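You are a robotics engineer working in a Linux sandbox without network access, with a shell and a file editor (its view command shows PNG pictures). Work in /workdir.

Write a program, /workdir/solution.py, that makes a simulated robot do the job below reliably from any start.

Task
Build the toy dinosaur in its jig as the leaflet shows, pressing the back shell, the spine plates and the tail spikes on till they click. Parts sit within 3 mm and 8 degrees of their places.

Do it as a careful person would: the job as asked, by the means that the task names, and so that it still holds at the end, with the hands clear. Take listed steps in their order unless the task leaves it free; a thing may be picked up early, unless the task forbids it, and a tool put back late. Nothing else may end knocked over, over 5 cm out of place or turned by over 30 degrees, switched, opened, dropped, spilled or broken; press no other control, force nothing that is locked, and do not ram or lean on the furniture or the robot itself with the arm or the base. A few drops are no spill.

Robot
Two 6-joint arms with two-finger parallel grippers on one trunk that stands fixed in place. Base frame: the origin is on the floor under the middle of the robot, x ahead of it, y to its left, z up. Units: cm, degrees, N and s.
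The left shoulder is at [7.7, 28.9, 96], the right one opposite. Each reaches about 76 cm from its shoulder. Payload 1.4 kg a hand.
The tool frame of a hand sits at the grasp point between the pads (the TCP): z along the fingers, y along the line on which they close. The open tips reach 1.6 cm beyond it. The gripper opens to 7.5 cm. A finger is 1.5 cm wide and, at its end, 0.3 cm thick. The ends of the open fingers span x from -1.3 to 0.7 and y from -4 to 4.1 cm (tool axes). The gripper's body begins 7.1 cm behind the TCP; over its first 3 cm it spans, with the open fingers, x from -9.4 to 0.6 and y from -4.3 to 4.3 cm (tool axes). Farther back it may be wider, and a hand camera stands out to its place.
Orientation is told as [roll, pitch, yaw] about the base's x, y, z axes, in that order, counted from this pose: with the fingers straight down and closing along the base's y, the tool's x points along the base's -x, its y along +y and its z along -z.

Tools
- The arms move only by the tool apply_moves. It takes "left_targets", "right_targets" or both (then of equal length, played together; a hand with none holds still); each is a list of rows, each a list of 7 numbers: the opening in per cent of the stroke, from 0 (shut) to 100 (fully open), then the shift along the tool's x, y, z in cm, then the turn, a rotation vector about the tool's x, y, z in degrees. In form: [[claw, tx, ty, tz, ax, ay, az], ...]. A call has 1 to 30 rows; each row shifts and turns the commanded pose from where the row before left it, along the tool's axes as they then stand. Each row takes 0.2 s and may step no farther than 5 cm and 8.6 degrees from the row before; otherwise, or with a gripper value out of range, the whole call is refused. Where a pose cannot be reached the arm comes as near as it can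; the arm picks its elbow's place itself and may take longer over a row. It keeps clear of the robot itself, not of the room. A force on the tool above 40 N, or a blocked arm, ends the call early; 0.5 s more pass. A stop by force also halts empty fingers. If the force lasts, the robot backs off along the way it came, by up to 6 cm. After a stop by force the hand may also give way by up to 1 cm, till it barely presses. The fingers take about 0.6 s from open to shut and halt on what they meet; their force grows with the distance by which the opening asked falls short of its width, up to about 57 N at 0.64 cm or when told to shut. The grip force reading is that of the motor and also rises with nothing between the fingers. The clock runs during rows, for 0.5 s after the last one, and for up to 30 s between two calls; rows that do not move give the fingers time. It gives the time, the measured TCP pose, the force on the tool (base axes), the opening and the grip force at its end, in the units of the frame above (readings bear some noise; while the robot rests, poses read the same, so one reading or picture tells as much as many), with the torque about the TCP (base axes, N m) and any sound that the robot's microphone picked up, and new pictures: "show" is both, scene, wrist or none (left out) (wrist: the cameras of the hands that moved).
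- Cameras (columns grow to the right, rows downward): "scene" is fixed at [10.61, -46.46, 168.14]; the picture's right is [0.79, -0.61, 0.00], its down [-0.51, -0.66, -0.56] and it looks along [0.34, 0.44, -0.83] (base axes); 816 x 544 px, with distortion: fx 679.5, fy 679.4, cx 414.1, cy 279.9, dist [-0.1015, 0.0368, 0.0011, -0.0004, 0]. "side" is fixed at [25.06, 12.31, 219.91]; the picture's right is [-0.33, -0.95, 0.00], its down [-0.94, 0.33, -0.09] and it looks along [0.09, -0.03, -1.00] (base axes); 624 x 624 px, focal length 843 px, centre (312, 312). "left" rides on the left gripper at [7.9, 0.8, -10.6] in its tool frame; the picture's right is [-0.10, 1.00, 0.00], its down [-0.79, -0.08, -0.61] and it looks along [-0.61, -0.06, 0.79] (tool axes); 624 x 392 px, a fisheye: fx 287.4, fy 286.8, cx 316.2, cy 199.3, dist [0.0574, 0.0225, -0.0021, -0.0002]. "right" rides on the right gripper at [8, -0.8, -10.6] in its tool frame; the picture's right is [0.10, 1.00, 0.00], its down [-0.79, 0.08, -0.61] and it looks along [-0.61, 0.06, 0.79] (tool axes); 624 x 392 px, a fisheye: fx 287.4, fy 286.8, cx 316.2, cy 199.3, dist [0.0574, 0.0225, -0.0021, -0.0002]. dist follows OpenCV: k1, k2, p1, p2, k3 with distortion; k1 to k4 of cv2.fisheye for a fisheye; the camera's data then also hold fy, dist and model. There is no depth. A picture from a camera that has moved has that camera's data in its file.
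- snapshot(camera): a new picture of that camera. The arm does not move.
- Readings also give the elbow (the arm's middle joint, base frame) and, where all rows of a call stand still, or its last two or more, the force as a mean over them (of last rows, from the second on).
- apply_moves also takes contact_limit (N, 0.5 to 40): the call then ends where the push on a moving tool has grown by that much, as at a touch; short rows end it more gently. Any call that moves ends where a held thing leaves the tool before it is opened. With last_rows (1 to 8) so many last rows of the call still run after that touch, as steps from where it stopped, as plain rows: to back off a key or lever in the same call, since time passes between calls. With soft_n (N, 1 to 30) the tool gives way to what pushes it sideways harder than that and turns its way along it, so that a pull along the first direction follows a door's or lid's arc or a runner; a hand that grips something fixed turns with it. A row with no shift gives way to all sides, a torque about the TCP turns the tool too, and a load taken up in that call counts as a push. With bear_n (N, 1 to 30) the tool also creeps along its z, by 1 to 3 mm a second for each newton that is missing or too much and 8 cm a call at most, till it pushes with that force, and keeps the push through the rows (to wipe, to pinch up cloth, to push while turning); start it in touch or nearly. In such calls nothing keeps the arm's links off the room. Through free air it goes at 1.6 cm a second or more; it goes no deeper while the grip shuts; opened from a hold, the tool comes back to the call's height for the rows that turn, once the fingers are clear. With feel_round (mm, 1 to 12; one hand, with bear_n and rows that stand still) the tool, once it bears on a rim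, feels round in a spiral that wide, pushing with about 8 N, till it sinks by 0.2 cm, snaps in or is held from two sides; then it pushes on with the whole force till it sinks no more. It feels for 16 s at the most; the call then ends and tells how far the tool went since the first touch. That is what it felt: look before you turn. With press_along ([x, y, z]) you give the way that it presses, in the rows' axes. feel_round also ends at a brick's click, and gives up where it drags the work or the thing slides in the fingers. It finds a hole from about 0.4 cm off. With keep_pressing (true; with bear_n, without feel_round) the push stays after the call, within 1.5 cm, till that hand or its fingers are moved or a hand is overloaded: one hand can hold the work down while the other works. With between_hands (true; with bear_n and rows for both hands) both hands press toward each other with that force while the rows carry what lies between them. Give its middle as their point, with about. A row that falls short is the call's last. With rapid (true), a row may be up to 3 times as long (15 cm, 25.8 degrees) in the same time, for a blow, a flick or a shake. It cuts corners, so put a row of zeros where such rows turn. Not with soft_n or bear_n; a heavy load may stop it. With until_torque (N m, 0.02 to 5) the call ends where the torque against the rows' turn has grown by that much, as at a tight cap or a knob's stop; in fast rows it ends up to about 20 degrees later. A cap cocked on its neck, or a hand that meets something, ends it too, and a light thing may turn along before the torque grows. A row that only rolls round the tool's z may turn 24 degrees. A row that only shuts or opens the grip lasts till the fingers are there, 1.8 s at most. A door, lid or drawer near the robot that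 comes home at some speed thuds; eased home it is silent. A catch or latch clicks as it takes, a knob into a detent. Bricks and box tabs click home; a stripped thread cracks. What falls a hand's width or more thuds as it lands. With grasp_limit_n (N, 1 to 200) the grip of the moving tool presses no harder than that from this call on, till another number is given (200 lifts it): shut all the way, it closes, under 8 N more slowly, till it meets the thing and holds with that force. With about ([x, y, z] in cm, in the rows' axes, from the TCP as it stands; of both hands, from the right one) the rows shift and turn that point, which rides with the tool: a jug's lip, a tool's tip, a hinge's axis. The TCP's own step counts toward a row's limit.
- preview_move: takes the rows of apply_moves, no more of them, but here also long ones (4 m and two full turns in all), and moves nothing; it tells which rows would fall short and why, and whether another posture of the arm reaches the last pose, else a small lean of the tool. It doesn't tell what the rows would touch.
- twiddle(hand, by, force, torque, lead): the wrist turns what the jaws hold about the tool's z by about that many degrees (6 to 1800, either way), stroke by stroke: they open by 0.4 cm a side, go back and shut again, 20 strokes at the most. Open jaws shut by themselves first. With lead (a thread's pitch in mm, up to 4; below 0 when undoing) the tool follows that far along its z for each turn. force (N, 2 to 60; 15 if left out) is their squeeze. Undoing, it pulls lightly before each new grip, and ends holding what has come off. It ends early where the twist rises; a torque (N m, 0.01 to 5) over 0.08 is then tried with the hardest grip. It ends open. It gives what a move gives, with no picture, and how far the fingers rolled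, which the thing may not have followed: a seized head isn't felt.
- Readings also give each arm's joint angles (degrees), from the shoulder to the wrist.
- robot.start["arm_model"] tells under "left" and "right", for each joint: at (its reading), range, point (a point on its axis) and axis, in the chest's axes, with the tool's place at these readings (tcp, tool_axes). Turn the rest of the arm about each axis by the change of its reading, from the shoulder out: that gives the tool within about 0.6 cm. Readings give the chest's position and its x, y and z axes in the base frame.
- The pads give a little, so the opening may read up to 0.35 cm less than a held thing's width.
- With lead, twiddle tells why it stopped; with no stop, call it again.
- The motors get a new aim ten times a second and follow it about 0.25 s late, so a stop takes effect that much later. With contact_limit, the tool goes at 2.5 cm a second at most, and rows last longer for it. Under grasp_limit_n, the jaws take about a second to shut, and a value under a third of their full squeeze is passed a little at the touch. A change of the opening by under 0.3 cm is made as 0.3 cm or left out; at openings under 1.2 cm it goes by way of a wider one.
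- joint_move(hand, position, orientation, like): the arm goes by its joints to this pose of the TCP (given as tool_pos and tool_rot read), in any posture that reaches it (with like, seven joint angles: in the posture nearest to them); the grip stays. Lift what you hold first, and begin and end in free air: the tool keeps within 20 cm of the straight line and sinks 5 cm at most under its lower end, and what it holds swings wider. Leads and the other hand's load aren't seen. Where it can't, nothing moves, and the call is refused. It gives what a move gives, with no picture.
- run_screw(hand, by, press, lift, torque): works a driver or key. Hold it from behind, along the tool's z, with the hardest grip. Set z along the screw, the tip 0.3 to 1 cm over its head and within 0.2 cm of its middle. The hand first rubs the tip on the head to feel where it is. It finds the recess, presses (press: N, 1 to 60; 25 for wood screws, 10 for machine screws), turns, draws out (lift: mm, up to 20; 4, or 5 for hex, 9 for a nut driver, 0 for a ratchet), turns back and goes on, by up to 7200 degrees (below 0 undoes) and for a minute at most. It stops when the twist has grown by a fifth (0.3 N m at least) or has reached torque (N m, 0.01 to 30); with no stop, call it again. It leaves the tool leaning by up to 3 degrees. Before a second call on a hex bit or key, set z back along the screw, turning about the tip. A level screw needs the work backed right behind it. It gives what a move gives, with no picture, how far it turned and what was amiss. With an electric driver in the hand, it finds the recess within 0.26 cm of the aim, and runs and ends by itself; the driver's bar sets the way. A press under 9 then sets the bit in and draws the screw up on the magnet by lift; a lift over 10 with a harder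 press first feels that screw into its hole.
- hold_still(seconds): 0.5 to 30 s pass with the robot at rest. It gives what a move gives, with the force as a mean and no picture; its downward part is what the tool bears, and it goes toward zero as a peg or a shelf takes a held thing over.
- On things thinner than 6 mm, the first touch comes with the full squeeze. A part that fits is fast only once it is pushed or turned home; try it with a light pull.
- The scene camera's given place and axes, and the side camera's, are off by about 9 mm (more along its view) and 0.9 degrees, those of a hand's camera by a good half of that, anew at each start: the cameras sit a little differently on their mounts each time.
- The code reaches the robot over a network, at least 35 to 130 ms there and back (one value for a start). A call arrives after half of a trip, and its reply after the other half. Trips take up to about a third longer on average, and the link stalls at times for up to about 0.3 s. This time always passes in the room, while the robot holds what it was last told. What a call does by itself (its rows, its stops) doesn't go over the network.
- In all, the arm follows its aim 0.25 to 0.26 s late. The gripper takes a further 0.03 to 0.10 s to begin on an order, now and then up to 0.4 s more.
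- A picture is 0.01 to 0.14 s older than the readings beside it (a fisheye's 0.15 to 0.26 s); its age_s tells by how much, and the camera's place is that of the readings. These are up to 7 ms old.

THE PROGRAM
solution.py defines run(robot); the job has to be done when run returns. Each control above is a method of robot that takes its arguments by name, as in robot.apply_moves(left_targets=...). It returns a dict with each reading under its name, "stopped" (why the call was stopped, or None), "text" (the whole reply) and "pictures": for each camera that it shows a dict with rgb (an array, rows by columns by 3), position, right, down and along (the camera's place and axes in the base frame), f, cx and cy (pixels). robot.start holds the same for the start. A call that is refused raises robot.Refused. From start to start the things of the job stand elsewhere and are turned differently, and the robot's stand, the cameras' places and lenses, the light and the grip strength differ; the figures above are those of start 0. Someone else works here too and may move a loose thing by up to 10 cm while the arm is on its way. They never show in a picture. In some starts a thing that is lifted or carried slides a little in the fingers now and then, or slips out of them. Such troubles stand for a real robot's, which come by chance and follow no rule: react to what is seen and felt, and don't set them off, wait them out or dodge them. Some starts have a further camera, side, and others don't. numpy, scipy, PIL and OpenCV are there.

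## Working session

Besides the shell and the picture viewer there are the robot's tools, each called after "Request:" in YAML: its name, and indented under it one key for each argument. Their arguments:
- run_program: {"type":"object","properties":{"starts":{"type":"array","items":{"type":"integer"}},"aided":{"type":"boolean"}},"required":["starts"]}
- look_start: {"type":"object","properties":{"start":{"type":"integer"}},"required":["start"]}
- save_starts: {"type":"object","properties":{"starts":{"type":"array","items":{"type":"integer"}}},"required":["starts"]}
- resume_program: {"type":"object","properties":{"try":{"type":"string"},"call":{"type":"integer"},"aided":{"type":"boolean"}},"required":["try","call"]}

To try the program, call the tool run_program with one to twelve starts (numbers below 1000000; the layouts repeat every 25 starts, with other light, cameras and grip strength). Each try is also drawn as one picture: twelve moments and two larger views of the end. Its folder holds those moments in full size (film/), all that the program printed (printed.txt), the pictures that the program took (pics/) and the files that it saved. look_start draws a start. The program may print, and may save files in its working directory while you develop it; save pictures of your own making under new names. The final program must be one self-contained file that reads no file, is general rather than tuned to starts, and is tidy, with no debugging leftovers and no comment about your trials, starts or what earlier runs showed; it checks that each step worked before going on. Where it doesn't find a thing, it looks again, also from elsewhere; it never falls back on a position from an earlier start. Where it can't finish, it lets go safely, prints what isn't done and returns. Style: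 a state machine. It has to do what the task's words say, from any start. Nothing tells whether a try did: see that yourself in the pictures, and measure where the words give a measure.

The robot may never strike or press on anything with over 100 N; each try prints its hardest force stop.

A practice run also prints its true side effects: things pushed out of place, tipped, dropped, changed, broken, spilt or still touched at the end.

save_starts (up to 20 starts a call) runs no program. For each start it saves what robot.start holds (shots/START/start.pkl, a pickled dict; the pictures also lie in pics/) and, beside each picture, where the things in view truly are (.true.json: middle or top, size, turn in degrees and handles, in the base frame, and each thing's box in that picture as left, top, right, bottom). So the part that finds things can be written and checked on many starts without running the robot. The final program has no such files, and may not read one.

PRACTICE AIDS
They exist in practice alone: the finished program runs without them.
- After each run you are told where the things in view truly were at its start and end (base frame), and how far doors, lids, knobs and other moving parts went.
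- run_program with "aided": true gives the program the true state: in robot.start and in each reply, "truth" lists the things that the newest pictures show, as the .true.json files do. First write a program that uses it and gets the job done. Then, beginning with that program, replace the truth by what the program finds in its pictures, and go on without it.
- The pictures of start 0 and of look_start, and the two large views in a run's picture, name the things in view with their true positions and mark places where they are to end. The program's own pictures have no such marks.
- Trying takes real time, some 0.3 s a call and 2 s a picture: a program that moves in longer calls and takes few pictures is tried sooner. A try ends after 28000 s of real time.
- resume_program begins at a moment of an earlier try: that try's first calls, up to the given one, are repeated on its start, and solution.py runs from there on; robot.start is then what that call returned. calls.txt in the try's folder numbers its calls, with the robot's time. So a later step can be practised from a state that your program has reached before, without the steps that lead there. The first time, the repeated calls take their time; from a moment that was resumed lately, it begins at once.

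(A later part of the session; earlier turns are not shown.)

```bash
cd /workdir && cat src/f_routes.py src/i_planning.py
```

```text
# ---------------------------------------------------------------- room and routes

def make_finger_points():
    """Points on the finger at +y and on its pad, close together near the tip."""
    levels, points, z = np.array(FINGER_LEVELS)[::-1].T, [], FINGERTIP
    while z > levels[0, 0]:
        spacing = 0.3 + 0.13 * (FINGERTIP - z)
        back, inner, outer = (np.interp(z, levels[0], column) for column in levels[1:])
        back, front = min(back, -PAD_EDGE), PAD_EDGE if z > -2 else 0.45
        points += [(x, y, z) for x in np.linspace(back, front, int((front - back) / spacing) + 2) for y in (inner, outer)]
        z -= spacing
    return np.array(points)


FINGER_POINTS = make_finger_points()
PALM_POINTS = np.array([(x, y, z) for x in np.linspace(-9.4, 0.7, 7) for y in np.linspace(-4.4, 4.4, 6)
                        for z in (-5.5, -6.9, -8.3, -9.6, -11) if z == -6.9 or x < -9 or z == -11 and abs(y) > 4])
WRIST_POINTS = np.vstack([level(z, 3.2, 3.2, 2, 8, -4.4) for z in (-13, -16, -20)])


def hand_points(arm, opening, load=None):
    """Points on the hand, its camera and its load (tool frame), and the room that each needs."""
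    finger = FINGER_POINTS + Y * opening / 2
    points = np.vstack([finger, finger * [1, -1, 1], PALM_POINTS, WRIST_POINTS])
    needs = 0.07 * np.maximum(-points[:, 2], 0)
    rod = np.linspace(carry(arm.mount, -Z), (0, 0, -14), 5)
    carried = np.zeros((0, 3)) if load is None else load
    return np.vstack([points, rod, carried]), np.r_[needs, 2.0, np.full(4, 1.4), np.zeros(len(carried))]


def room(points, needs, bodies, limit=1.0, floor=TABLE_Z):
    """For each set of points, the least gap between them and the floor or the bodies, up to a limit."""
    gaps, reach = points[..., 2] - floor, limit + needs.max()
    corners = box(*np.c_[points.min((0, 1)), points.max((0, 1))].ravel())
    for body in bodies:
        to_body, (low, high) = inverse(body.pose), body.shape.bounds + [[-reach], [reach]]
        span = carry(to_body, corners)
        if (span.max(0) > low).all() and (span.min(0) < high).all():
            local = carry(to_body, points)
            near = ((local > low) & (local < high)).all(-1)
            gaps[near] = np.minimum(gaps[near], body.shape.clearance(local[near], reach))
    return np.minimum((gaps - needs).min(1), limit)


def room_from_robot(arm, angles):
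    """For each posture, the gap between the hand and the robot's beam, shoulder and upper arm."""
    tools, joints, _ = arm.chain.joints(angles)
    hull = np.vstack([box(-0.4, 0.4, -4.1, 4.1, 1.6, 1.6)[::2], PALM.corners, WRIST_POINTS,
                      carry(arm.mount, [0 * Z, -2 * Z])])
    points = carry(tools, hull)
    beyond = np.maximum(BEAM.bounds[0] - points, points - BEAM.bounds[1])
    gaps = np.linalg.norm(np.maximum(beyond, 0), axis=-1) + np.minimum(beyond.max(-1), 0)
    for start, end, radius in ((joints[:, 0] - 4 * Z, joints[:, 0] + 4 * Z, 7.3), (joints[:, 1], joints[:, 2], 4.4)):
        offset, along = points - start[:, None], (end - start)[:, None]
        share = np.clip((offset * along).sum(-1) / (along * along).sum(-1), 0, 1)
        gaps = np.minimum(gaps, np.linalg.norm(offset - share[..., None] * along, axis=-1) - radius)
    gaps[:, -2:] -= 1.6
    return gaps.min(1) - 0.6


def room_for_arm(arm, angles, scene):
    """For each posture, the least gap of the links to the fixtures and of the hand to the robot."""
    links = arm.calibration.balls(angles)[:, LINK_BALLS]
    return np.minimum(room(links, BALL_RADII[LINK_BALLS], scene.fixtures, 5.0), room_from_robot(arm, angles))


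def room_from_partner(arm, angles):
    own, other = arm.calibration.balls(angles), arm.partner.calibration.balls(arm.partner.angles)
    return (np.linalg.norm(own[:, :, None] - other, axis=-1) - BALL_RADII - BALL_RADII[:, None]).min((1, 2))


def reach(arm, frames, scene):
    """Postures for poses in the world, and how awkward each is (inf where it is out of reach)."""
    angles, miss = arm.calibration.solve(frames)
    low, high = arm.chain.safe
    spare, gap = np.minimum(angles - low, high - angles), room_for_arm(arm, angles, scene)
    cost = np.maximum(1 - spare / [10, 10, 25, 10, 20, 8], 0) ** 2 @ [1, 1, 3, 1, 1, 1] + 4 * np.maximum(1 - gap / 2.5, 0) ** 2
    return angles, np.where((miss < 0.02) & (spare.min(1) > 0) & (gap > 0.6), cost, np.inf)


def find_route(arm, goal, scene):
    """Postures that lead from the present one to the goal through free air, as low as is safe; or None."""
    load = None if arm.held is None else carry(arm.grasp, arm.held.shape.skin)
    points, needs = hand_points(arm, max(arm.opening, arm.width), load)
    ends, bodies = np.array([arm.angles, goal]), scene.bodies(arm.held)

    def gaps(postures):
        return np.min([room(carry(arm.calibration.tool(postures), points), needs, bodies, 2.0),
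                       room_for_arm(arm, postures, scene) + 0.8, room_from_partner(arm, postures)], axis=0)

    def clear(route, margin):
        marks = carry(arm.chain.forward(route), [(0, 0, 0), (9, 0, -10), (-9, 0, -10)])
        counts = np.linalg.norm(np.diff(marks, axis=0), axis=2).max(1) / 1.2 + 2
        path = np.vstack([np.linspace(a, b, int(n)) for a, b, n in zip(route, route[1:], counts)])
        away = np.linalg.norm(arm.chain.forward(path)[:, None, :3, 3] - marks[[0, -1], 0], axis=2)
        wanted = np.minimum((end_gaps + 0.25 * away).min(1), margin)
        return all((gaps(path[k::3]) >= wanted[k::3]).all() for k in range(min(3, len(path))))

    end_gaps = np.minimum(gaps(ends), 1.4) - 0.3
    chance, tools = np.random.default_rng(0), arm.chain.forward(ends)
    for attempt in range(200):
        shifts = np.tile(Z * 2.5 * attempt, (2, 1))
        if attempt > 5:
            shifts = Z * chance.uniform(0, 16, (2, 1)) - tools[:, :3, 2] * chance.uniform(0, 14, (2, 1))
            shifts += chance.normal(0, min(0.15 * attempt, 10), (2, 3)) * [1, 1, 0.2]
        frames = np.array([shifted(tool, shift) for tool, shift in zip(tools, shifts)])
        route = np.vstack([ends[:1], arm.chain.solve(frames, ends, arm.chain.safe, 0.05)[0], ends[1:]])
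        if clear(route, 1.8 if attempt < 40 else 1.0):
            return np.repeat(route, [1, 2, 2, 1], axis=0)
    return None


def parking(arm, scene):
    """A folded posture, swung as far outward as the room allows."""
    postures = np.array([[swing, -12, 108, 62, 90, 0] for swing in range(-30, 31, 10)], float)
    return postures[np.argmax(np.minimum(room_for_arm(arm, postures, scene), 4.0))]


def viewpoints(arm, target, distance, scene, aside=0.0):
    """Free postures from which the camera sees a point ahead or aside, the steep and easy ones first."""
    outward = heading(target - carry(arm.calibration.base, arm.chain.points[0]))
    sight = carry(arm.mount, distance * unit([aside, -0.15, 1]))
    yaws, pitches = np.array(list(itertools.product(range(-90, 91, 30), range(30, -41, -10)))).T
    frames = np.array([pose(target) @ turned(Z * (outward + yaw)) @ turned(Y * pitch) @ DOWN @ pose(-sight)
                       for yaw, pitch in zip(yaws, pitches)])
    angles, cost = reach(arm, frames, scene)
    points, needs = hand_points(arm, STROKE)
    free = np.minimum(room(carry(frames, points), needs, scene.bodies(), 2.5), room_for_arm(arm, angles, scene))
    eyes = (frames @ arm.mount)[:, :3, 3]
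    hidden = first_hit([arm.beam], target, unit(eyes - target))[0] < distance
    cost += np.where((free < 2.5) | hidden, np.inf, ((pitches - 30) / 25) ** 2 + (yaws / 70) ** 2)
    return [(cost[k], angles[k]) for k in np.argsort(cost) if np.isfinite(cost[k])]


def side_viewpoints(arm, scene):
    """Postures from which the camera sees the part in the other hand from the side, the best first."""
    holder, load, found = arm.partner, arm.partner.held, []
    bodies = gripper(holder.pose, holder.width) + scene.bodies(load)
    for distance, aside in itertools.product((18, 21, 25, 30, 36), (-1, 0, 1)):
        for _, angles in viewpoints(arm, load.centre, distance, scene, aside):
            eye = carry(arm.calibration.tool(angles), arm.mount[:3, 3])
            squareness = abs(unit(eye - load.centre) @ holder.pose[:3, 1])
            if squareness > 0.5 and room_from_partner(arm, angles[None])[0] > 1:
                seen = share_in_sight(load, eye, bodies)
                found += [(squareness * np.sqrt(seen) / distance, angles)] * int(seen > 0.15)
    return [angles for _, angles in sorted(found, key=lambda pair: -pair[0])]


# ---------------------------------------------------------------- grasps and plans

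# Per kind of part, the ways to pinch it: (centre, closing axis, width, spots of the pad, penalty).
# A spot of the pad is given by its x and its distance from the fingertip.
DEEP, SHALLOW = [(-0.1, 0.65)], [(0, 0.35)]
CORNERS = [(0.5, 0.2), (-0.5, 0.2)]
PINCHES = {
    "belly": [((x, 0, -0.6), Y, 5.4, DEEP, 0.15 * abs(x)) for x in (0, -1.5, 1.5)],
    "back": [((x, 0, 0.7), Y, 5.35, [(-0.1, 0.45)], 0.2 * abs(x)) for x in (0, -1, 1, -2.5, 2.5)],
    "leg": [((0.885, 0, 4.2), Y, 2.58, DEEP, 0), ((1.2, 0, 4.4), Y, 2.58, [(0, 0.6)], 0.2),
            ((0.51, 0, 4.4), X, 2.52, SHALLOW, 0.5),
            *(((0.84, 0, 3.0), rotation(Z * angle) @ X, width, DEEP, 2.0)
              for angle, width in ((0, 1.7), (30, 2.0), (-30, 2.0), (90, 2.3)))],
    "head": [((2.9, 0, 1.3), Y, 1.95, DEEP, 0), ((1.2, 0, 1.3), Y, 2.2, DEEP, 0.4),
             ((4.9, 0, 1.12), Y, 2.14, SHALLOW, 0.8), ((4.6, 0, 1.12), Z, 2.2, DEEP, 2.0)],
    "tail": [((3.0, 0, 1.1), Y, 2.1, DEEP, 0), ((5.2, 0, 0.9), Y, 1.85, DEEP, 0.4),
             ((8.4, 0, 0.95), Y, 3.19, SHALLOW, 0.8), ((8.4, 0, 0.72), Z, 1.45, DEEP, 2.0)],
    "spike": [((0, 0, 0.82), Y, 1.2, SHALLOW, 0)],
    **{kind: [((0, 0, 1.05), Y, 0.5, DEEP, 0), ((0, 0, 0.466 * high[2]), X, 2 * high[0], SHALLOW + CORNERS, 1.5)]
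       for kind in PLATES for high in [SHAPES[kind].bounds[1]]}}
# Pinches that will do only for moving a part to a better spot.
ROUGH_PINCHES = {
    "belly": [((x, 0, -0.6), Y, 5.4, DEEP, 1) for x in (-4.3, 4.3)],
    "back": [((x, 0, 0.7), Y, 5.3, [(-0.1, 0.45)], 1) for x in (-4.3, 4.3)],
    "leg": [((0.85, 0, z), rotation(Z * angle) @ X, 2.0, SHALLOW, 0.5) for z in (0.6, 1.8) for angle in (0, 45, 90, 135)]
    + [((0.6, 0, 2.85), Z, 5.7, SHALLOW, 1)],
    "head": [((6.3, 0, 0.95), Y, 1.85, SHALLOW, 1), ((1.0, 0, 1.4), Z, 2.7, DEEP, 2), ((3.2, 0, 1.25), Z, 1.85, DEEP, 1.5)],
    "tail": [((1.0, 0, 1.3), Y, 2.3, DEEP, 1), ((10.6, 0, 0.9), Y, 3.19, SHALLOW, 1), ((3.0, 0, 1.1), Z, 2.2, DEEP, 1.5)],
    "spike": [((0, 0, 0.97), Z, 3.21, SHALLOW, 0.5), ((0, 0, 1.3), Y, 1.0, SHALLOW, 1), ((0, 0, 0.2), Y, 1.2, SHALLOW, 0.3)],
    **{kind: [((0, 0, (high[2] - 0.7) / 2), Z, high[2] + 0.7, CORNERS, 1)]
       for kind in PLATES for high in [SHAPES[kind].bounds[1]]}}
FINGER_GAP = 0.45
HOVER = 2.5
REGRASP_COST = 4.0
SNAP_FORCE = 18
MOST_GIVE = 10  # the robot stops where the command leads the tool by much more than this
# Who takes a part and how, and where it goes. If that is a site, the pose is relative to the site.
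Move = collections.namedtuple("Move", "cost part arm grasp site pose")


class Grasp:
    """The tool's pose in a part's frame, and the width of the part there. A rough grasp may shift the part."""

    def __init__(self, frame, width, penalty=0.0, rough=False):
        self.frame, self.width, self.penalty, self.rough = frame, width, penalty, rough
        self.opening = min(max(width + 2 * FINGER_GAP, 1.5), STROKE)

    def turned(self, turn):
        return Grasp(turn @ self.frame, self.width, self.penalty, self.rough)


def pinching(centre, axis, spots, tilts):
    """The poses of the tool, at each tilt about the closing axis, that put a spot of the pads on a centre."""
    approach = unit(np.cross(np.cross(axis, -Z if abs(axis[2]) < 0.9 else X), axis))
    for (x, bite), y, tilt in itertools.product(spots, (axis, -axis), tilts):
        z = rotation(axis * tilt) @ approach
        yield pose(centre, np.c_[np.cross(y, z), y, z]) @ pose((-x, 0, bite - FINGERTIP)), bite


@functools.cache
def grasps_of(kind):
    found = []
    for centre, axis, width, spots, penalty in PINCHES[kind]:
        finger = FINGER_POINTS + Y * width / 2
        points = np.vstack([finger, finger * [1, -1, 1], PALM_POINTS])
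        for frame, bite in pinching(centre, axis, spots, np.arange(0, 360, 7.5)):
            if SHAPES[kind].clearance(carry(frame, points), 0).min() > -0.13:
                if width < 1.5 and frame[2, 2] < 0:
                    lowest = carry(frame, finger[finger[:, 2] > 1])[:, 2].min()
                    frame = shifted(frame, Z * max((0.1 if kind == "spike" else 0.4) - lowest, 0))
                found.append(Grasp(frame, width, penalty + 2 * max(0.3 - bite, 0)))
    return found


def rough_grasps(part):
    """Grasps of a lying part whose closing axis is askew, so that the part turns as the fingers shut."""
    found, ground = [], carry(part.pose, part.shape.corners)[:, 2].min()
    for centre, axis, width, spots, penalty in PINCHES[part.name] + ROUGH_PINCHES[part.name]:
        centre, lengthwise, axis = carry(part.pose, centre), width > 2.8 and abs(axis[2]) > 0.9, part.pose[:3, :3] @ axis
        yaws = (0, -12, 12) if lengthwise else (0, -16, 16, -32, 32)
        for yaw, skew in itertools.product(yaws, (0, -11, 11, -22, 22)):
            closing = rotation(Z * (heading(axis) + yaw)) @ rotation(Y * skew) @ X
            askew = min(angle_between(closing, axis), angle_between(closing, -axis))
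            if askew < 40:
                span = width + 0.45 * (width * (1 / np.cos(np.radians(askew)) - 1) + 1.5 * np.tan(np.radians(abs(yaw))))
                tips = np.vstack(mirrored([(PAD_EDGE, span / 2 + FINGER_GAP + 0.36, FINGERTIP)]))
                for tool, bite in pinching(centre, closing, spots, range(-50, 51, 10)):
                    lift = max(ground + 0.1 - carry(tool, tips)[:, 2].min(), 0)
                    if lift < bite + 0.1:
                        found.append(Grasp(inverse(part.pose) @ shifted(tool, Z * lift), span,
                                           penalty + (askew / 22) ** 2 + 4 * lift + 0.5, rough=True))
    return found


def make_pokes():
    """The poses in which the shut fingers rest across the back shell's middle slot; if they lean, on their corner."""
    top, pokes = pose(Z * SHAPES["back"].bounds[1, 2]), []
    for yaw, pitch in itertools.product([*range(45, 136, 15), *range(225, 316, 15)], range(-40, 41, 10)):
        tool = turned(Z * yaw) @ turned(Y * pitch) @ DOWN
        pokes.append(Grasp(top @ tool @ pose(X * PAD_EDGE * np.sign(tool[2, 0].round(3)) - Z * FINGERTIP), 0))
    return pokes


def way_up(tool):
    """The steepest way out that lies in the plane of the pads."""
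    return unit(Z - tool[2, 1] * tool[:3, 1])


def sunk_depth(part, frame, tool):
    """How far the fingertips reach below the top of the part."""
    return carry(frame, part.shape.corners)[:, 2].max() - carry(tool, FINGER_POINTS)[:, 2].min()


def hover_height(part, frame, grasp, site):
    """How far above its place the hand stands clear, with or without the part."""
    return max(sunk_depth(part, frame, frame @ grasp.frame), 0 if site is None else ENTRIES[part.name].clear) + HOVER


def alike(tools, tool):
    """Which of the poses are much like this one."""
    return (np.linalg.norm(tools[:, :3, 3] - tool[:3, 3], axis=1) < 1.5) & ((tools * tool)[:, :3, :3].sum((1, 2)) > 2.85)


def thinned(items, most):
    return items[::1 + len(items) // most]


class Planner:
    """Finds the hand and the grasp that take a part to a site, by way of other places if need be.

    Costs come as tables with a row per arm and a column per grasp; inf marks what can't be done.
    """

    def __init__(self, scene, arms, part, grasps):
        self.scene, self.arms, self.part, self.grasps = scene, arms, part, grasps
        self.is_held = any(arm.held is part for arm in arms)

    def costs(self, frame, site=None, among=True, most_skew=25):
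        """The cost of holding the part at a pose."""
        tools = frame @ np.array([grasp.frame for grasp in self.grasps])
        lean = np.degrees(np.arccos(np.clip(-tools[:, 2, 2], -1, 1)))
        skew = np.degrees(np.arcsin(np.abs(tools[:, 2, 1]) - 1e-9))
        allowed = among & np.tile((lean < 62) & (skew < most_skew), (2, 1))
        costs = np.where(allowed, (lean / 45) ** 2 + (2 * skew / most_skew) ** 2, np.inf)
        spare = site is not None and site.kind != self.part.name
        if site is not None and site.rolls:
            costs += [1 if spare else 10 * (grasp.width > 1) for grasp in self.grasps]
        bodies = self.scene.bodies(self.part) + [Body(self.part.shape, frame)]
        for arm, cost in zip(self.arms, costs):
            cost += 3 * sum(alike(tools, tool) for culprit, tool in self.scene.flops if culprit is arm) ** 2
            for height in (0, 1):
                live = np.nonzero(np.isfinite(cost))[0]
                if len(live):
                    frames = tools[live]
                    for tool, k in zip(frames, live if height else []):
                        tool[:3, 3] += way_up(tool) * hover_height(self.part, frame, self.grasps[k], site)
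                    angles, awkward = reach(arm, frames, self.scene)
                    cost[live] += awkward * (1.5 - height)
                    if site is not None and site.snaps and not (spare or height or self.part.name == "back"):
                        cost[live] += np.maximum(arm.give(angles) * SNAP_FORCE - MOST_GIVE, 0)
            for k in np.nonzero(np.isfinite(cost))[0]:
                grasp = self.grasps[k]
                tight = self.tightness(arm, tools[k], grasp, bodies)
                if np.isinf(tight) and spare and grasp.width > 1:  # a plate may be let go before it is quite down
                    tight = 6 + self.tightness(arm, shifted(tools[k], 0.3 * Z), grasp, bodies)
                cost[k] += grasp.penalty + tight
        return costs

    def tightness(self, arm, tool, grasp, bodies):
        """The cost of the little room that the hand has at a grasp and on the way out of it."""
        points, needs = hand_points(arm, grasp.opening)
        lifts = way_up(tool) * np.array([0, 0.6, 1.3, 2.2, 3.4, 5])[:, None, None]
        thin = self.part.name in ("spike", *PLATES)  # the fingertips may come down on the ground round these
        gap = room(carry(tool, points) + lifts + 0.07 * thin * Z, needs, bodies, 0.35).min()
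        if gap < -0.04:
            return np.inf
        shut = carry(tool, hand_points(arm, grasp.width * (grasp.width > 1))[0]) + lifts[:3]
        others = room(shut, needs, [body for body in bodies[:-1] if body.name not in ("mat", "jig")], 0.6, -np.inf).min()
        blind = share_in_sight(bodies[-1], carry(tool, arm.mount[:3, 3]), [*bodies[:-1], arm.beam]) < 0.2
        return np.inf if others < 0.03 else 2 * (1 - gap / 0.35) ** 2 + 5 * (1 - others / 0.6) ** 2 + 3 * blind

    def poses_in(self, site):
        return [site.pose @ turn for turn in twins(self.part.name)]

    def on_mat(self, attitude, near, margin):
        """The poses of the part, turned about the vertical from an attitude, on free spots of the mat, nearest first."""
        shape = self.part.shape
        lying = pose(rot=attitude) @ pose(-shape.centre)
        lying = shifted(lying, -Z * carry(lying, shape.corners)[:, 2].min())
        spots = np.array(list(itertools.product((-13, -10.5, -2, 4, 10), range(-44, 36, 4), [0])))
        found, others = [], [body for body in self.scene.bodies(self.part) if body.name != "mat"]
        for spot in spots[np.argsort(np.linalg.norm(spots - near, axis=1))]:
            frames = np.array([pose(spot, rotation(Z * yaw)) @ lying for yaw in range(0, 360, 30)])
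            skins = carry(frames, shape.skin[::3])
            inside = (skins[..., :2] - margin > MAT_EDGES[::2]) & (skins[..., :2] + margin < MAT_EDGES[1::2])
            found += list(frames[inside.all((1, 2)) & (room(skins, np.zeros(1), others, margin, -np.inf) >= margin)])
        return found

    def stops(self, target):
        """(site, pose) of the places where the part may be set down the right way up, the nearest first."""
        if self.part.name in PLATES:
            spare = [site for site in self.scene.sites if site.takes(self.part.name) and site.kind != self.part.name]
            return [(site, frame) for site in spare for frame in self.poses_in(site)]
        down = RESTS[self.part.name][0] + 0.035 * Z * (self.part.name == "spike")  # dropping its tip would rock it over
        upright = rotation(turn_onto(unit(down), -Z))
        return [(None, frame) for frame in self.on_mat(upright, (self.part.centre + 2 * target.pose[:3, 3]) / 3, 1.0)]

    def move(self, costs, site, frame, more=0.0):
        arm, grasp = np.unravel_index(np.argmin(costs), costs.shape)
        return Move(costs.min() + more, self.part, self.arms[arm], self.grasps[grasp], site,
                    frame if site is None else inverse(site.pose) @ frame)

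    def ends(self, target):
        """The cost of holding the part in the target, for each of its poses there."""
        return np.array([self.costs(frame, target) for frame in self.poses_in(target)])

    def plan(self, target, start, ends, direct=True):
        """The first move of the cheapest way with one stop at most, given the cost of taking the part up."""
        end = ends.min(0)
        best = cheapest(self.move(start + costs, target, frame, 0 if direct else np.inf)
                        for costs, frame in zip(ends, self.poses_in(target)))
        least = start.min() + end.min() + REGRASP_COST
        if best.cost > least + 1:
            among, tried = (start < start.min() + 3) | (end < end.min() + 3), 0
            for site, frame in self.stops(target):
                costs = self.costs(frame, site, among)
                best = cheapest([best, self.move(start + costs, site, frame, (costs + end).min() + REGRASP_COST)])
                tried += 1 if best.cost < least + 8 else 0.1
                if tried > 40:
                    break
        return best

    def roughened(self, start):
        """A planner that knows rough grasps too, and the cost of taking the part up by its grasps."""
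        if self.part.site is not None or self.is_held:
            return self, start
        rough = Planner(self.scene, self.arms, self.part, rough_grasps(self.part))
        return (Planner(self.scene, self.arms, self.part, self.grasps + rough.grasps),
                np.hstack([start, rough.costs(self.part.pose)]))

    def handiest(self, start, bias=0):
        """A planner for the best few grasps, and the cost of taking the part up by them."""
        best = np.unique(np.argsort(start + bias, axis=1)[:, :12])
        return Planner(self.scene, self.arms, self.part, [self.grasps[k] for k in best]), start[:, best]

    def detour(self, target, start, ends):
        """The move to a place from which there is a plan; failing that, one that tips the part toward upright."""
        rough, rough_start = self.roughened(start)
        mover, start = rough.handiest(rough_start)
        if not np.isfinite(start).any():
            return mover.move(start, None, self.part.pose)
        stops, onward = thinned(self.stops(target), 60), ends.min(0)
        tables = [self.costs(frame, site) for site, frame in stops]
        for costs in tables:
            onward = np.minimum(onward, costs + (costs + ends.min(0)).min() + REGRASP_COST)
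        if self.part.site is None and not self.is_held:
            stops += [(None, frame) for frame in self.on_mat(self.part.pose[:3, :3], target.pose[:3, 3], 2.0)[:480:5]]
        moves = [mover.move(start + np.inf, None, self.part.pose)]
        for site, frame in stops:
            costs = start + mover.costs(frame, site, np.isfinite(start))
            if np.isfinite(costs).any():
                rest = (self.costs(frame, site, np.isfinite(onward)) + onward).min()
                moves.append(mover.move(costs, site, frame, rest + REGRASP_COST))
        best = cheapest(moves)
        return best if np.isfinite(best.cost) else rough.tumble(rough_start)

    def tumble(self, start):
        """The move that lets the part go on the mat, as nearly upright as the hand can turn it."""
        attitude, down = self.part.pose[:3, :3], RESTS[self.part.name][0]
        turn = turn_onto(attitude @ down, -Z)
        if length(turn) > 150:
            turn = 180 * unit(attitude[:, 0] * [1, 1, 0])
        leans = np.array([angle_between(grasp.frame[:3, 2], down) for grasp in self.grasps])
        mover, start = self.handiest(start, (leans / 15) ** 2)
        best = mover.move(start + np.inf, None, self.part.pose)
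        for leeway, angle in itertools.product((0.4, 1.0), range(int(min(length(turn), 100)), -7, -7)):
            for frame in self.on_mat(rotation(unit(turn) * angle) @ attitude, np.zeros(3), 2.0)[:300:7]:
                costs = start + mover.costs(shifted(frame, Z * leeway), None, np.isfinite(start), 55)
                best = cheapest([best, mover.move(costs, None, frame, 50)])
            if np.isfinite(best.cost):
                break
        return best


def cheapest(moves):
    return min(moves, key=lambda move: move.cost)


def next_move(scene, arms, parts, target):
    """The first move toward filling a site with one of these parts. Its cost is inf if there is none."""
    planners = [Planner(scene, arms, part, grasps_of(part.name)) for part in parts]
    ends = planners[0].ends(target)
    starts = [(planner, planner.costs(planner.part.pose, planner.part.site)) for planner in planners]
    starts.sort(key=lambda pair: min((pair[1] + ends).min(), pair[1].min() + REGRASP_COST + 10))
    for method, (planner, start) in itertools.product((Planner.plan, Planner.detour), starts):
        move = method(planner, target, start, ends)
        if np.isfinite(move.cost):
            break
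    return move
```

```bash
cd /workdir && cat src/b0_paints.py src/c_fitting.py
```

```text
# ---------------------------------------------------------------- colours

MAT, BLUE, WHITE, GREEN, TEAL, CREAM, YELLOW, ORANGE, RED, DARK, GLARE = range(11)
# Per paint, the corners of the region of log(red / green), log(blue / green) that it shows in any light.
PAINT_REGIONS = [
    [(0.15, -0.17), (0.21, -0.22), (0.23, -0.3), (0.17, -0.26)], [(-0.18, 0.23), (-0.15, 0.13), (-0.05, 0.08)],
    [(-0.03, 0.03), (0.05, -0.08), (0, -0.05)], [(-0.2, -0.17), (-0.55, -0.42), (-0.75, -0.75), (-0.11, -0.42)],
    [(-0.2, -0.02), (-0.8, -0.11), (-0.8, -0.17), (-0.22, -0.13)], [(-0.01, -0.12), (0.05, -0.5), (0.16, -0.47)],
    [(0.11, -0.5), (0.15, -0.5), (0.19, -1.45), (0.13, -1.45)], [(0.32, -0.26), (0.48, -0.42), (0.6, -1), (0.48, -0.8)],
    [(0.35, -0.03), (0.42, -0.12), (0.85, -0.26), (1.15, -0.26), (1.15, -0.05)], [(-0.04, 0.06), (0.05, -0.06), (0, 0)]]
MAT_CHROMA = np.array([0.2, -0.24])


def chroma(rgb):
    logs = np.log(np.maximum(rgb, 0) + 10.0)
    return logs[..., ::2] - logs[..., 1:2]


def chroma_cells(values):
    return np.clip(np.asarray(values) * 100 + 150.5, 0, 300).astype(np.int32)


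def make_paint_table(regions):
    table = []
    for corners in regions:
        outside = cv2.fillConvexPoly(np.ones((301, 301), np.uint8), cv2.convexHull(chroma_cells(corners)), 0)
        table.append(np.exp(-0.5 * (ndimage.distance_transform_edt(outside.T) / 4.5) ** 2))
    return np.array(table, np.float32)


PAINT_TABLE = make_paint_table(PAINT_REGIONS)
SHEEN_TABLE = make_paint_table([corners + [(0.03, 0)] * (paint in (GREEN, TEAL)) for paint, corners in enumerate(PAINT_REGIONS)])
LIKELIEST_PAINT = np.where(PAINT_TABLE.max(0) > 0.1, PAINT_TABLE.argmax(0), -1).astype(np.int8)


def glare(rgb):
    """How nearly colours are burnt out, as white and cream can be, from 0 to 1."""
    return np.clip((np.minimum(rgb[..., 0], rgb[..., 1]) - 228) / 14, 0, 1) * (rgb[..., 2] > 190)


def paint_match(rgb, paint, sheen=0.0):
    """How well colours suit a paint, from 0 to 1. Glossy paint turns grey where it is seen aslant."""
    cells = chroma_cells(chroma(rgb))
    match = PAINT_TABLE[paint, cells[..., 0], cells[..., 1]]
    if sheen:
        match = np.maximum(match, sheen * SHEEN_TABLE[paint, cells[..., 0], cells[..., 1]] * (rgb.mean(-1) < 150))
    match = np.maximum(match, glare(rgb) * ((paint == WHITE) | (paint == CREAM)))
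    return np.where(paint == DARK, match * np.clip((135 - rgb.mean(-1)) / 40, 0, 1), match)


# ---------------------------------------------------------------- pictures and fitting

LENS_CIRCLE = 345
EDGE_SWELL = np.array([0.3, 0.5])
MODEL_ERROR = 0.02


class View:
    """One picture of a hand camera, with the camera's pose in the world."""

    def __init__(self, picture, frame, balance=(0.0, 0.0)):
        rgb = picture["rgb"].astype(np.float32)
        balanced = (rgb + 10) * np.exp(-np.insert(balance, 1, 0.0)).astype(np.float32) - 10
        self.image = balanced + np.maximum(rgb - balanced, 0) * np.clip((rgb - 225) / 30, 0, 1)
        self.focal = np.array([picture["f"], picture.get("fy", picture["f"])])
        self.middle = np.array([picture["cx"], picture["cy"]])
        self.bend = np.r_[picture["dist"][3::-1], 1.0]
        self.size = np.array(self.image.shape[1::-1])
        self.pose = frame
        self.pivot = np.array([0.0, 0.0, 13.0])
        self.prior = None
        self.riders, self.screens = [], []
        self.trust = 1.0

    @property
    def eye(self):
        return self.pose[:3, 3]

    @property
    def blockers(self):
        """The parts of the robot that may hide things: those that ride with the camera, and others."""
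        return [Body(rider.shape, self.pose @ rider.pose) for rider in self.riders] + self.screens

    def project(self, points):
        local = (points - self.eye) @ self.pose[:3, :3]
        across = np.maximum(np.hypot(local[..., 0], local[..., 1]), 1e-9)
        angle = np.minimum(np.arctan2(across, local[..., 2]), 1.5)
        scale = angle * np.polyval(self.bend, angle ** 2) / across
        return local[..., :2] * scale[..., None] * self.focal + self.middle

    def rays(self, pixels):
        flat = (np.asarray(pixels, float) - self.middle) / self.focal
        radius = np.maximum(np.linalg.norm(flat, axis=-1, keepdims=True), 1e-9)
        angle = radius
        for _ in range(8):
            angle = radius / np.polyval(self.bend, angle ** 2)
        return np.concatenate([flat / radius * np.sin(angle), np.cos(angle)], -1) @ self.pose[:3, :3].T

    def on_level(self, pixels, height):
        rays = self.rays(pixels)
        return self.eye + rays * ((height - self.eye[2]) / np.minimum(rays[..., 2:], -1e-3))

    def contains(self, pixels, margin=4):
        inside = ((pixels > margin) & (pixels < self.size - 1 - margin)).all(-1)
        return inside & (np.linalg.norm(pixels - self.size / 2, axis=-1) < LENS_CIRCLE - margin)

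    def faces(self, body, within=55):
        return length(body.centre - self.eye) < within and self.contains(self.project(body.centre), -15)

    def sample(self, pixels):
        pixels = pixels.astype(np.float32)
        return cv2.remap(self.image, pixels[..., 0], pixels[..., 1], cv2.INTER_LINEAR,
                         borderMode=cv2.BORDER_REPLICATE)

    def covered_by(self, bodies):
        """The pixels that the bodies' silhouettes cover."""
        canvas = np.zeros(self.image.shape[:2], np.uint8)
        for body in bodies:
            fill_silhouette(canvas, body.shape, self.project(carry(body.pose, body.shape.corners)))
        return canvas

    def open_pixels(self):
        """The pixels that neither the hand nor the lens's rim hides."""
        pixels = np.mgrid[:self.size[0], :self.size[1]].T
        hand = self.covered_by(self.blockers[:len(self.riders)])
        return self.contains(pixels, 1) & (cv2.dilate(hand, np.ones((7, 7))) == 0)

    def paints(self):
        """The likeliest paint of each pixel, or -1."""
        smooth = cv2.GaussianBlur(self.image, (0, 0), 0.6)
        cells = chroma_cells(chroma(smooth))
        return np.where(glare(smooth) > 0.5, GLARE, LIKELIEST_PAINT[cells[..., 0], cells[..., 1]])


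def fill_silhouette(canvas, shape, pixels):
    for piece in np.split((np.clip(pixels, -3000, 3000) * 8).astype(np.int32), shape.breaks):
        cv2.fillConvexPoly(canvas, cv2.convexHull(piece), 1, shift=3)
    return canvas


def first_hit(bodies, eye, rays):
    """Distance, paint and index of the body that each ray meets first."""
    depth, paint, which = np.full(len(rays), np.inf), np.full(len(rays), -1), np.full(len(rays), -1)
    for index, body in enumerate(bodies):
        to_centre = body.centre - eye
        ahead, spare = rays @ to_centre, to_centre @ to_centre - body.shape.radius ** 2
        near = np.nonzero((spare < 0) | (ahead > 0) & (ahead ** 2 > spare))[0]
        if len(near):
            met, colour = body.shape.first_hit(carry(inverse(body.pose), eye), rays[near] @ body.pose[:3, :3])
            first = met < depth[near]
            near = near[first]
            depth[near], paint[near], which[near] = met[first], colour[first], index
    return depth, paint, which


def share_in_sight(body, eye, others):
    """How much of a body the others leave to be seen from a point."""
    skin = body.shape.skin[::len(body.shape.skin) // 30 + 1]
    rays = unit(0.9 * carry(body.pose, skin) + 0.1 * body.centre - eye)
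    return np.mean(first_hit([body, *others], eye, rays)[2] == 0)


class Outline:
    """The points of a body's contour that a view should show, and the edges found near them."""

    def __init__(self, view, body, scene, most=400):
        self.view, self.body, shape = view, body, body.shape
        eye = carry(inverse(body.pose), view.eye)
        start, end = shape.vertices[shape.edges[:, 0]], shape.vertices[shape.edges[:, 1]]
        facing = ((eye - start)[:, None] * shape.sides).sum(2) > 0
        edge = np.nonzero(np.where(shape.is_rim, facing[:, 0], facing[:, 0] != facing[:, 1]))[0]
        start, end = start[edge], end[edge]
        spans = np.cumsum(np.linalg.norm(unit(start - eye) - unit(end - eye), axis=1)) * view.focal[0]
        self.spacing = max(1.5, spans[-1] / (3 * most))
        marks = np.arange(self.spacing / 2, spans[-1], self.spacing)
        slot = np.searchsorted(spans, marks)
        share = 1 - (spans[slot] - marks) / np.diff(spans, prepend=0)[slot]
        edge, along = edge[slot], (end - start)[slot]
        points = start[slot] + along * share[:, None]
        rim = shape.is_rim[edge]
        outward = unit(np.cross(along, points - eye))
        hint = np.where(rim[:, None], shape.sides[edge, 1], shape.sides[edge].sum(1))
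        outward *= np.sign((outward * hint).sum(1))[:, None]
        outward = outward @ body.pose[:3, :3].T

        world = carry(body.pose, points)
        keep = np.nonzero(view.contains(view.project(world)))[0]
        keep = keep[self._visible(world[keep], outward[keep], rim[keep], shape.edge_paints[edge[keep]], scene)]
        if len(keep) > most:
            self.spacing *= len(keep) / most
            keep = keep[np.linspace(0, len(keep) - 1, most).astype(int)]
        self.points, self.edge, self.share, self.rim = points[keep], edge[keep], share[keep], rim[keep]
        self.paint = shape.edge_paints[self.edge]
        self.pixels = view.project(world[keep])
        tangent = unit(view.project(world[keep] + 0.01 * unit(along[keep]) @ body.pose[:3, :3].T) - self.pixels)
        normals = tangent[:, ::-1] * [1, -1]
        push = view.project(world[keep] + 0.01 * outward[keep]) - self.pixels
        self.normals = normals * np.sign((normals * push).sum(1))[:, None]
        self.swell = np.zeros(2)  # pixels by which the silhouette and the rims seem to lie outward
        self.support = np.zeros(len(keep))

    def __len__(self):
        return len(self.points)

    def _visible(self, world, outward, rim, paint, scene):
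        eye = self.view.eye
        distance = np.linalg.norm(world - eye, axis=1)
        pixel = distance / self.view.focal[0]
        step = outward * (np.where(rim, 0.8, 1.6) * pixel)[:, None]
        bodies = [self.body] + [b for b in scene if b is not self.body] + self.view.blockers
        hits = first_hit(bodies, eye, unit(np.vstack([world - step, world + step]) - eye))
        (near, far), (own_paint, other_paint), (owner, other) = (h.reshape(2, -1) for h in hits)
        slack = 0.12 + 6 * pixel
        clear = (owner == 0) & (own_paint == paint) & (far > distance - slack)
        return clear & np.where(rim, (near > distance - slack) & (other == 0) & (other_paint == paint),
                                (other_paint != paint) & (near > distance - 3 * slack))

    def search(self, reach):
        """Finds the likeliest edges within reach (pixels) along each normal."""
        step = 0.5 if reach <= 8 else 1.0
        gap = int(round(2 / step))
        offsets = np.arange(-reach - 3, reach + 3.01, step)
        line = self.pixels[:, None] + offsets[:, None] * self.normals[:, None]
        side = (self.normals[:, ::-1] * [1, -1])[:, None]
        profile = sum(self.view.sample(line + k * side) for k in (-1, 0, 1)) / 3
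        slope = ndimage.gaussian_filter1d(profile, 0.8 / step, axis=1, order=1) / step
        inner, outer = np.roll(profile, gap, 1), np.roll(profile, -gap, 1)
        grey = slope.mean(2)
        strength = np.sqrt(0.5 * grey ** 2 + 2 * ((slope - grey[..., None]) ** 2).sum(2))
        contrast = strength / ((inner + outer).mean(2) / 2 + 25)
        within, beyond = paint_match(inner, self.paint[:, None], 0.6), paint_match(outer, self.paint[:, None])
        score = contrast ** 2 / (contrast ** 2 + 0.03 ** 2) * np.where(
            self.rim[:, None], within * (grey < 0), within * (1 - 0.8 * beyond))
        before, after = np.roll(strength, 1, 1), np.roll(strength, -1, 1)
        score *= (strength > before) & (strength >= after) & (np.abs(offsets) <= reach)
        score *= self.view.contains(line, 1)
        best = np.argsort(-score, axis=1)[:, :3]
        refined = offsets + step * np.clip((after - before) / np.maximum(
            4 * strength - 2 * (before + after), 1e-6), -0.5, 0.5)
        self.found = np.take_along_axis(refined, best, 1)
        self.scores = np.take_along_axis(score, best, 1)

    def equations(self, spread):
        """World points, their pixel gradients, the misses and the weights at this spread."""
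        view, world = self.view, carry(self.body.pose, self.points)
        pixels = view.project(world + 1e-3 * np.vstack([np.zeros(3), np.eye(3)])[:, None])
        across = ((pixels - self.pixels) * self.normals).sum(2)
        gradient = (across[1:] - across[0]).T * 1e3
        misses = self.found - (across[0] + self.swell[self.rim * 1])[:, None]
        spread = np.hypot(spread, MODEL_ERROR * np.linalg.norm(gradient, axis=1))
        odds = self.scores * np.exp(-0.5 * (misses / spread[:, None]) ** 2)
        self.support = odds.max(1)
        total = odds.sum(1) + 1e-12
        weight = view.trust * total / (total + 0.15) * min(self.spacing, 8) / 8 / (0.45 * spread) ** 2
        return world, gradient, (odds * misses).sum(1) / total, weight


def adjust(outlines, free, spread):
    """One Gauss-Newton step on the free views and bodies. Returns their joint weight matrix."""
    size = 6 * len(free)
    normal, rhs = np.eye(size + 2 * len(outlines)) * 1e-6, np.zeros(size + 2 * len(outlines))
    slots = {id(item): 6 * k for k, item in enumerate(free)}
    for k, outline in enumerate(outlines):
        world, gradient, miss, weight = outline.equations(spread)
        swells = [size + 2 * k, size + 2 * k + 1]
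        columns, blocks = list(swells), [np.c_[~outline.rim, outline.rim]]
        for item, sign in ((outline.body.root, 1), (outline.view, -1)):
            if id(item) in slots:
                lever = np.radians(np.cross(world - carry(item.pose, item.pivot), gradient))
                columns += range(slots[id(item)], slots[id(item)] + 6)
                blocks += [sign * gradient, sign * lever]
        jacobian = np.hstack(blocks)
        normal[np.ix_(columns, columns)] += jacobian.T @ (jacobian * weight[:, None])
        rhs[columns] += jacobian.T @ (miss * weight)
        normal[swells, swells] += EDGE_SWELL ** -2
        rhs[swells] -= outline.swell * EDGE_SWELL ** -2
    for k, item in enumerate(free):
        expected, weights = item.prior
        normal[6 * k:6 * k + 6, 6 * k:6 * k + 6] += weights
        rhs[6 * k:6 * k + 6] += weights @ twist_between(item.pose, expected, item.pivot)
    step = np.linalg.solve(normal, rhs)
    for k, item in enumerate(free):
        item.pose = twisted(item.pose, step[6 * k:6 * k + 6], carry(item.pose, item.pivot))
    for outline, change in zip(outlines, step[size:].reshape(-1, 2)):
        outline.swell += change
    return normal


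def fit(pairs, free, scene, reaches=(10, 4), most=400):
    """Moves the free views and bodies till each (view, body) pair's contour lies on the edges."""
    for reach in reaches:
        outlines = [o for o in (Outline(view, body, scene, most) for view, body in pairs) if len(o)]
        for outline in outlines:
            outline.search(reach)
        for spread in np.geomspace(0.6 * reach, max(0.8, 0.12 * reach), 6):
            normal = adjust(outlines, free, spread)
    covariance = np.linalg.inv(normal)
    for k, item in enumerate(free):
        item.covariance = covariance[6 * k:6 * k + 6, 6 * k:6 * k + 6]
    return outlines


def support(outlines, body=None):
    """The share of the expected contour that the pictures bear out."""
    chosen = [o for o in outlines if body is None or o.body is body]
    weights = np.array([o.spacing * o.view.trust for o in chosen])
    return weights @ [o.support.sum() for o in chosen] / max(weights @ [len(o) for o in chosen], 20)


def least_support(outlines):
    """The support of the edges that fix the level direction in which a fit is borne out least."""
    normals = np.vstack([np.zeros((0, 2)), *(unit(o.equations(0.8)[1][:, :2]) * np.sqrt(o.spacing) for o in outlines)])
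    borne = normals.T * np.concatenate([[], *(o.support for o in outlines)]) @ normals
    return np.linalg.eigvals(np.linalg.solve(normals.T @ normals + 10 * np.eye(2), borne)).real.min()


def pan_onto(view, bodies, scene, reach):
    """Turns the view by the shift of the whole picture that puts most contour on edges."""
    outlines = [o for o in (Outline(view, body, scene, 150) for body in bodies) if len(o)]
    if not outlines:
        return
    for outline in outlines:
        outline.search(reach)
    normals, found, pixels = (np.vstack([getattr(o, key) for o in outlines]) for key in ("normals", "found", "pixels"))
    scores = np.vstack([o.scores * o.spacing for o in outlines])
    shifts = np.array(list(itertools.product(np.arange(-reach, reach + 1, 2.0), repeat=2)))
    votes = (scores * np.exp(-0.5 * ((found - (shifts @ normals.T)[..., None]) / 4) ** 2)).max(2).sum(1)
    middle = pixels.mean(0)
    turn = np.degrees(np.cross(view.rays(middle + shifts[votes.argmax()]), view.rays(middle)))
    view.pose = twisted(view.pose, np.r_[0, 0, 0, turn], view.eye)
```

```bash
cd /workdir && cat dev/ed.py; cat ex/zlog.py ex/exp7.py; cat dev/rep.py; sed -n '/^class Part/,$p' src/b1_models.py; cat dev/t_tilt.py
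```

```text
def sub(f,a,b,n=1):
    f='/workdir/src/'+[x for x in __import__('os').listdir('/workdir/src') if x.startswith(f)][0]
    s=open(f).read(); assert s.count(a)>=1,(f,a); open(f,'w').write(s.replace(a,b) if n==0 else s.replace(a,b,n))


# ---- development harness (not part of the final program)
import pickle, time, traceback, os, glob, io
np.set_printoptions(precision=2, suppress=True, linewidth=200)
_run = run
class Recorder:
    def __init__(self, robot):
        self.robot, self.start, self.Refused = robot, robot.start, robot.Refused
        self.file = open('replies.pkl', 'wb'); self.n = 0; self.pics = 0; self.log = open('log.txt', 'w'); self.time = 0
        pickle.dump(robot.start, self.file)
    def __getattr__(self, name):
        def call(**kw):
            if self.n > globals().get('LIMIT', 4500): raise RuntimeError('call limit')
            try: reply = getattr(self.robot, name)(**kw)
            except self.Refused as e:
                pickle.dump((name, kw, str(e)), self.file); note('REFUSED', name, str(e)[:200]); raise
            self.n += 1; self.pics += len(reply.get('pictures', {})); self.time = reply.get('time')
            slim = dict(reply); slim['pictures'] = {k: {a: (cv2.imencode('.png', b, [cv2.IMWRITE_PNG_COMPRESSION, 1])[1] if a == 'rgb' else b) for a, b in p.items()} for k, p in reply.get('pictures', {}).items()}
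            pickle.dump((name, kw, slim), self.file); self.file.flush()
            if reply.get('stopped') or reply.get('heard') or 'out of reach' in reply['text']:
                note('  !', name, reply.get('stopped'), reply.get('heard'), reply['text'][:reply['text'].find('time:')][:260].replace('\n', ' '))
            return reply
        return call
def note(*words):
    print('%d %.0fs' % (REC.n, REC.time or 0), *words, file=REC.log, flush=True)
def pictures(): return REC.n
def show(t): return '[%s|%s]' % (' '.join('%.1f' % (10 * v) for v in t[:3]), ' '.join('%.1f' % v for v in t[3:]))
class Saver(pickle.Pickler):
    def persistent_id(self, o):
        if o is REC: return ('robot',)
        if isinstance(o, type) and globals().get(o.__name__) is o: return ('class', o.__name__)
        if isinstance(o, Shape):
            for k, v in SHAPES.items():
                if v is o: return ('shape', k)
        if isinstance(o, dict) and 'pictures' in o and 'text' in o: return ('reply', {k: v for k, v in o.items() if k != 'pictures'})
class Loader(pickle.Unpickler):
    def persistent_load(self, p):
        return REC if p[0] == 'robot' else globals()[p[1]] if p[0] == 'class' else SHAPES[p[1]] if p[0] == 'shape' else p[1]
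def checkpoint(builder, state):
    note('STATE', state.__name__, 'cpu %.0f' % time.process_time())
    if state.__name__ in ('prepare', 'survey'): return
    with open('states.pkl', 'ab') as f:
        b = io.BytesIO(); Saver(b).dump(builder); pickle.dump((REC.n, REC.time, state.__name__, b.getvalue()), f)
def saved(path):
    with open(path, 'rb') as f:
        while True:
            try: yield pickle.load(f)
            except EOFError: return
def run(robot):
    global REC
    REC = Recorder(robot); t0 = time.time()
    try:
        if robot.start['time'] > 0:
            REC.time = robot.start['time']
            for path in sorted(glob.glob('/workdir/runs/*/states.pkl'), key=os.path.getmtime)[::-1]:
                hit = [s for s in saved(path) if abs(s[1] - REC.time) < .06]
                if hit:
                    builder = Loader(io.BytesIO(hit[0][3])).load()
                    if any(np.abs(np.array(robot.start[a.side + '_joint angles'])[MOTORS] - a.angles).max() > 1 for a in builder.arms): continue
                    for a in builder.arms: a.__dict__.setdefault('sounds', []); a.chain.__dict__.setdefault('usable', (np.maximum(a.chain.low + 0.5, [-180, -180, 21, -90, 10, -180]), a.chain.high - 0.5))
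                    for p in builder.scene.parts:
                        if 'pose' in p.__dict__: p.own_pose = p.__dict__.pop('pose')
                    for h in builder.hands.values(): h.lead = np.zeros(3); h.trace = []
                    for s in builder.scene.sites: s.__dict__.setdefault('snaps', s.__dict__.get('clicks'))
                    builder.scene.__dict__.setdefault('flops', []); builder.__dict__.setdefault('may_press', True); builder.__dict__.setdefault('unchecked', False); builder.setbacks = 0; builder.move = builder.move if hit[0][2] in ('fetch', 'deliver') else None
                    if 'hack' in globals(): hack(builder, hit[0][0])
                    REC.n = hit[0][0]; builder.run(getattr(builder, hit[0][2])); break
            else: print('no checkpoint at', REC.time)
        else: _run(REC)
    except Exception: note(traceback.format_exc()); print(traceback.format_exc()[-200:])
    print('calls %d pics %d sim %.0f cpu %.0f wall %.0f' % (REC.n, REC.pics, REC.time or 0, time.process_time(), time.time() - t0))
def belief(scene, arm):
    with open('beliefs.pkl', 'ab') as f:
        pickle.dump((REC.n, arm.side, arm.pose, [(p.name, p.pose, p is arm.held, p.site and p.site.name, bool(p.fixed)) for p in scene.parts]), f)


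LIMIT = 3200
from lib import *
def replies(run):
    f=open(glob.glob(f'/workdir/runs/{run}/replies.pkl')[0],'rb'); st=pickle.load(f); out=[]
    while True:
        try: out.append(pickle.load(f))
        except EOFError: return st,out
def picture(out,n):
    p=dict(list(out[n-1][2]['pictures'].values())[0]); p['rgb']=cv2.imdecode(p['rgb'],1); return p
def joint_history(run,side):
    st,out=replies(run); ch=Chain(st,side); cmd=None; H=[]
    for i,(name,kw,r) in enumerate(out):
        if isinstance(r,str): continue
        q=ch.solve(read_pose(r,side),np.array(r[side+'_joint angles'])[MOTORS])[0]
        if name=='joint_move' and kw['hand']==side:
            ro,pi,ya=kw['orientation']; cmd=pose(kw['position'],rotation(Z*ya)@rotation(Y*pi)@rotation(X*ro))@DOWN; n=1
        elif side+'_targets' in kw and cmd is not None:
            n=0
            for row in kw[side+'_targets']: cmd=cmd@pose(row[1:4],rotation(row[4:])); n+=any(abs(v)>0 for v in row[1:])
        else: continue
        H.append((i+1,n,ch.solve(cmd,q)[0],q,r))
    return ch,H
import io
def state(run,n):
    class L(pickle.Unpickler):
        def persistent_load(s,p): return None if p[0]=='robot' else globals()[p[1]] if p[0]=='class' else SHAPES[p[1]] if p[0]=='shape' else p[1]
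    f=open(f'/workdir/runs/{run}/states.pkl','rb'); best=None
    while True:
        try: s=pickle.load(f)
        except EOFError: break
        if s[0]<=n: best=s
    b=L(io.BytesIO(best[3])).load()
    for p in b.scene.parts+[x for x in [b.move and b.move.part] if x]:
        if 'pose' in p.__dict__: p.own_pose=p.__dict__.pop('pose')
    return b
def view_at(b,out,n):
    r=out[n-1][2]; side=list(r['pictures'])[0]; arm=[a for a in b.arms if a.side==side][0]; arm.read(r)
    v=View(picture(out,n),arm.pose@arm.mount,arm.balance); v.pivot=inverse(arm.mount)[:3,3]; v.riders=gripper(inverse(arm.mount),arm.width); v.prior=(v.pose,np.linalg.inv(arm.calibration.doubt()))
    return arm,v
if __name__=='__main__':
    from plot import grid
    st,out=replies(sys.argv[1]); ims=[picture(out,int(n))['rgb'][:,:,::-1] for n in sys.argv[2:]]
    cv2.imwrite('/workdir/v/a.png',grid(ims,min(len(ims),2 if len(ims)<5 else 3)))
class Part(Body):
    """A piece of the toy. It lies loose, is held, or sits in a site."""

    def __init__(self, kind, frame):
        self.site = None
        super().__init__(SHAPES[kind], frame, kind)
        self.paint = self.shape.paints[0]
        self.lies_flat = False
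        self.quality = 0.0

    @property
    def fixed(self):
        return self.site is not None and self.site.done

    @property
    def root(self):
        return self.site.host.part.root if self.fixed and self.site.snaps else self

    @property
    def pose(self):
        return self.own_pose if self.root is self else self.site.pose

    @pose.setter
    def pose(self, frame):
        self.own_pose = frame

    def move_to(self, frame, site=None, home=False):
        if self.site is not None:
            self.site.part, self.site.done = None, False
        self.pose, self.site, self.lies_flat = frame, site, False
        if site is not None:
            site.part, site.done = self, home
# t_tilt.py RUN : true tilt of head and tail over time, with the plan in force
from bt import *
for d in sorted(glob.glob('/workdir/runs/%s_start*'%sys.argv[1])):
    run=d.split('/')[-1]; T=truths(run); plans=[]
    for l in open(d+'/log.txt'):
        m=re.match(r'(\d+) \S+ (?:PLAN (.*?) (left|right) cost)',l)
        if m: plans.append((int(m.group(1)),''.join(w[0] for w in m.group(2).split() if w not in('plate','on','the'))))
    for kind,y in(('head',10.7),('tail',-12.9)):
        last=None; s=''
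        for n in sorted(T):
            for t in T[n]:
                if t[0]==kind and abs(t[1][1]-y)<1.5 and abs(t[1][0])<1 and t[1][2]<5.9:
                    if last is None or abs(t[3]-last)>=4:
                        last=t[3]; s+=' %d%s:%d'%(n,([p for k,p in plans if k<n] or [''])[-1],t[3])
        print(run[-2:],kind,s[:260])
```

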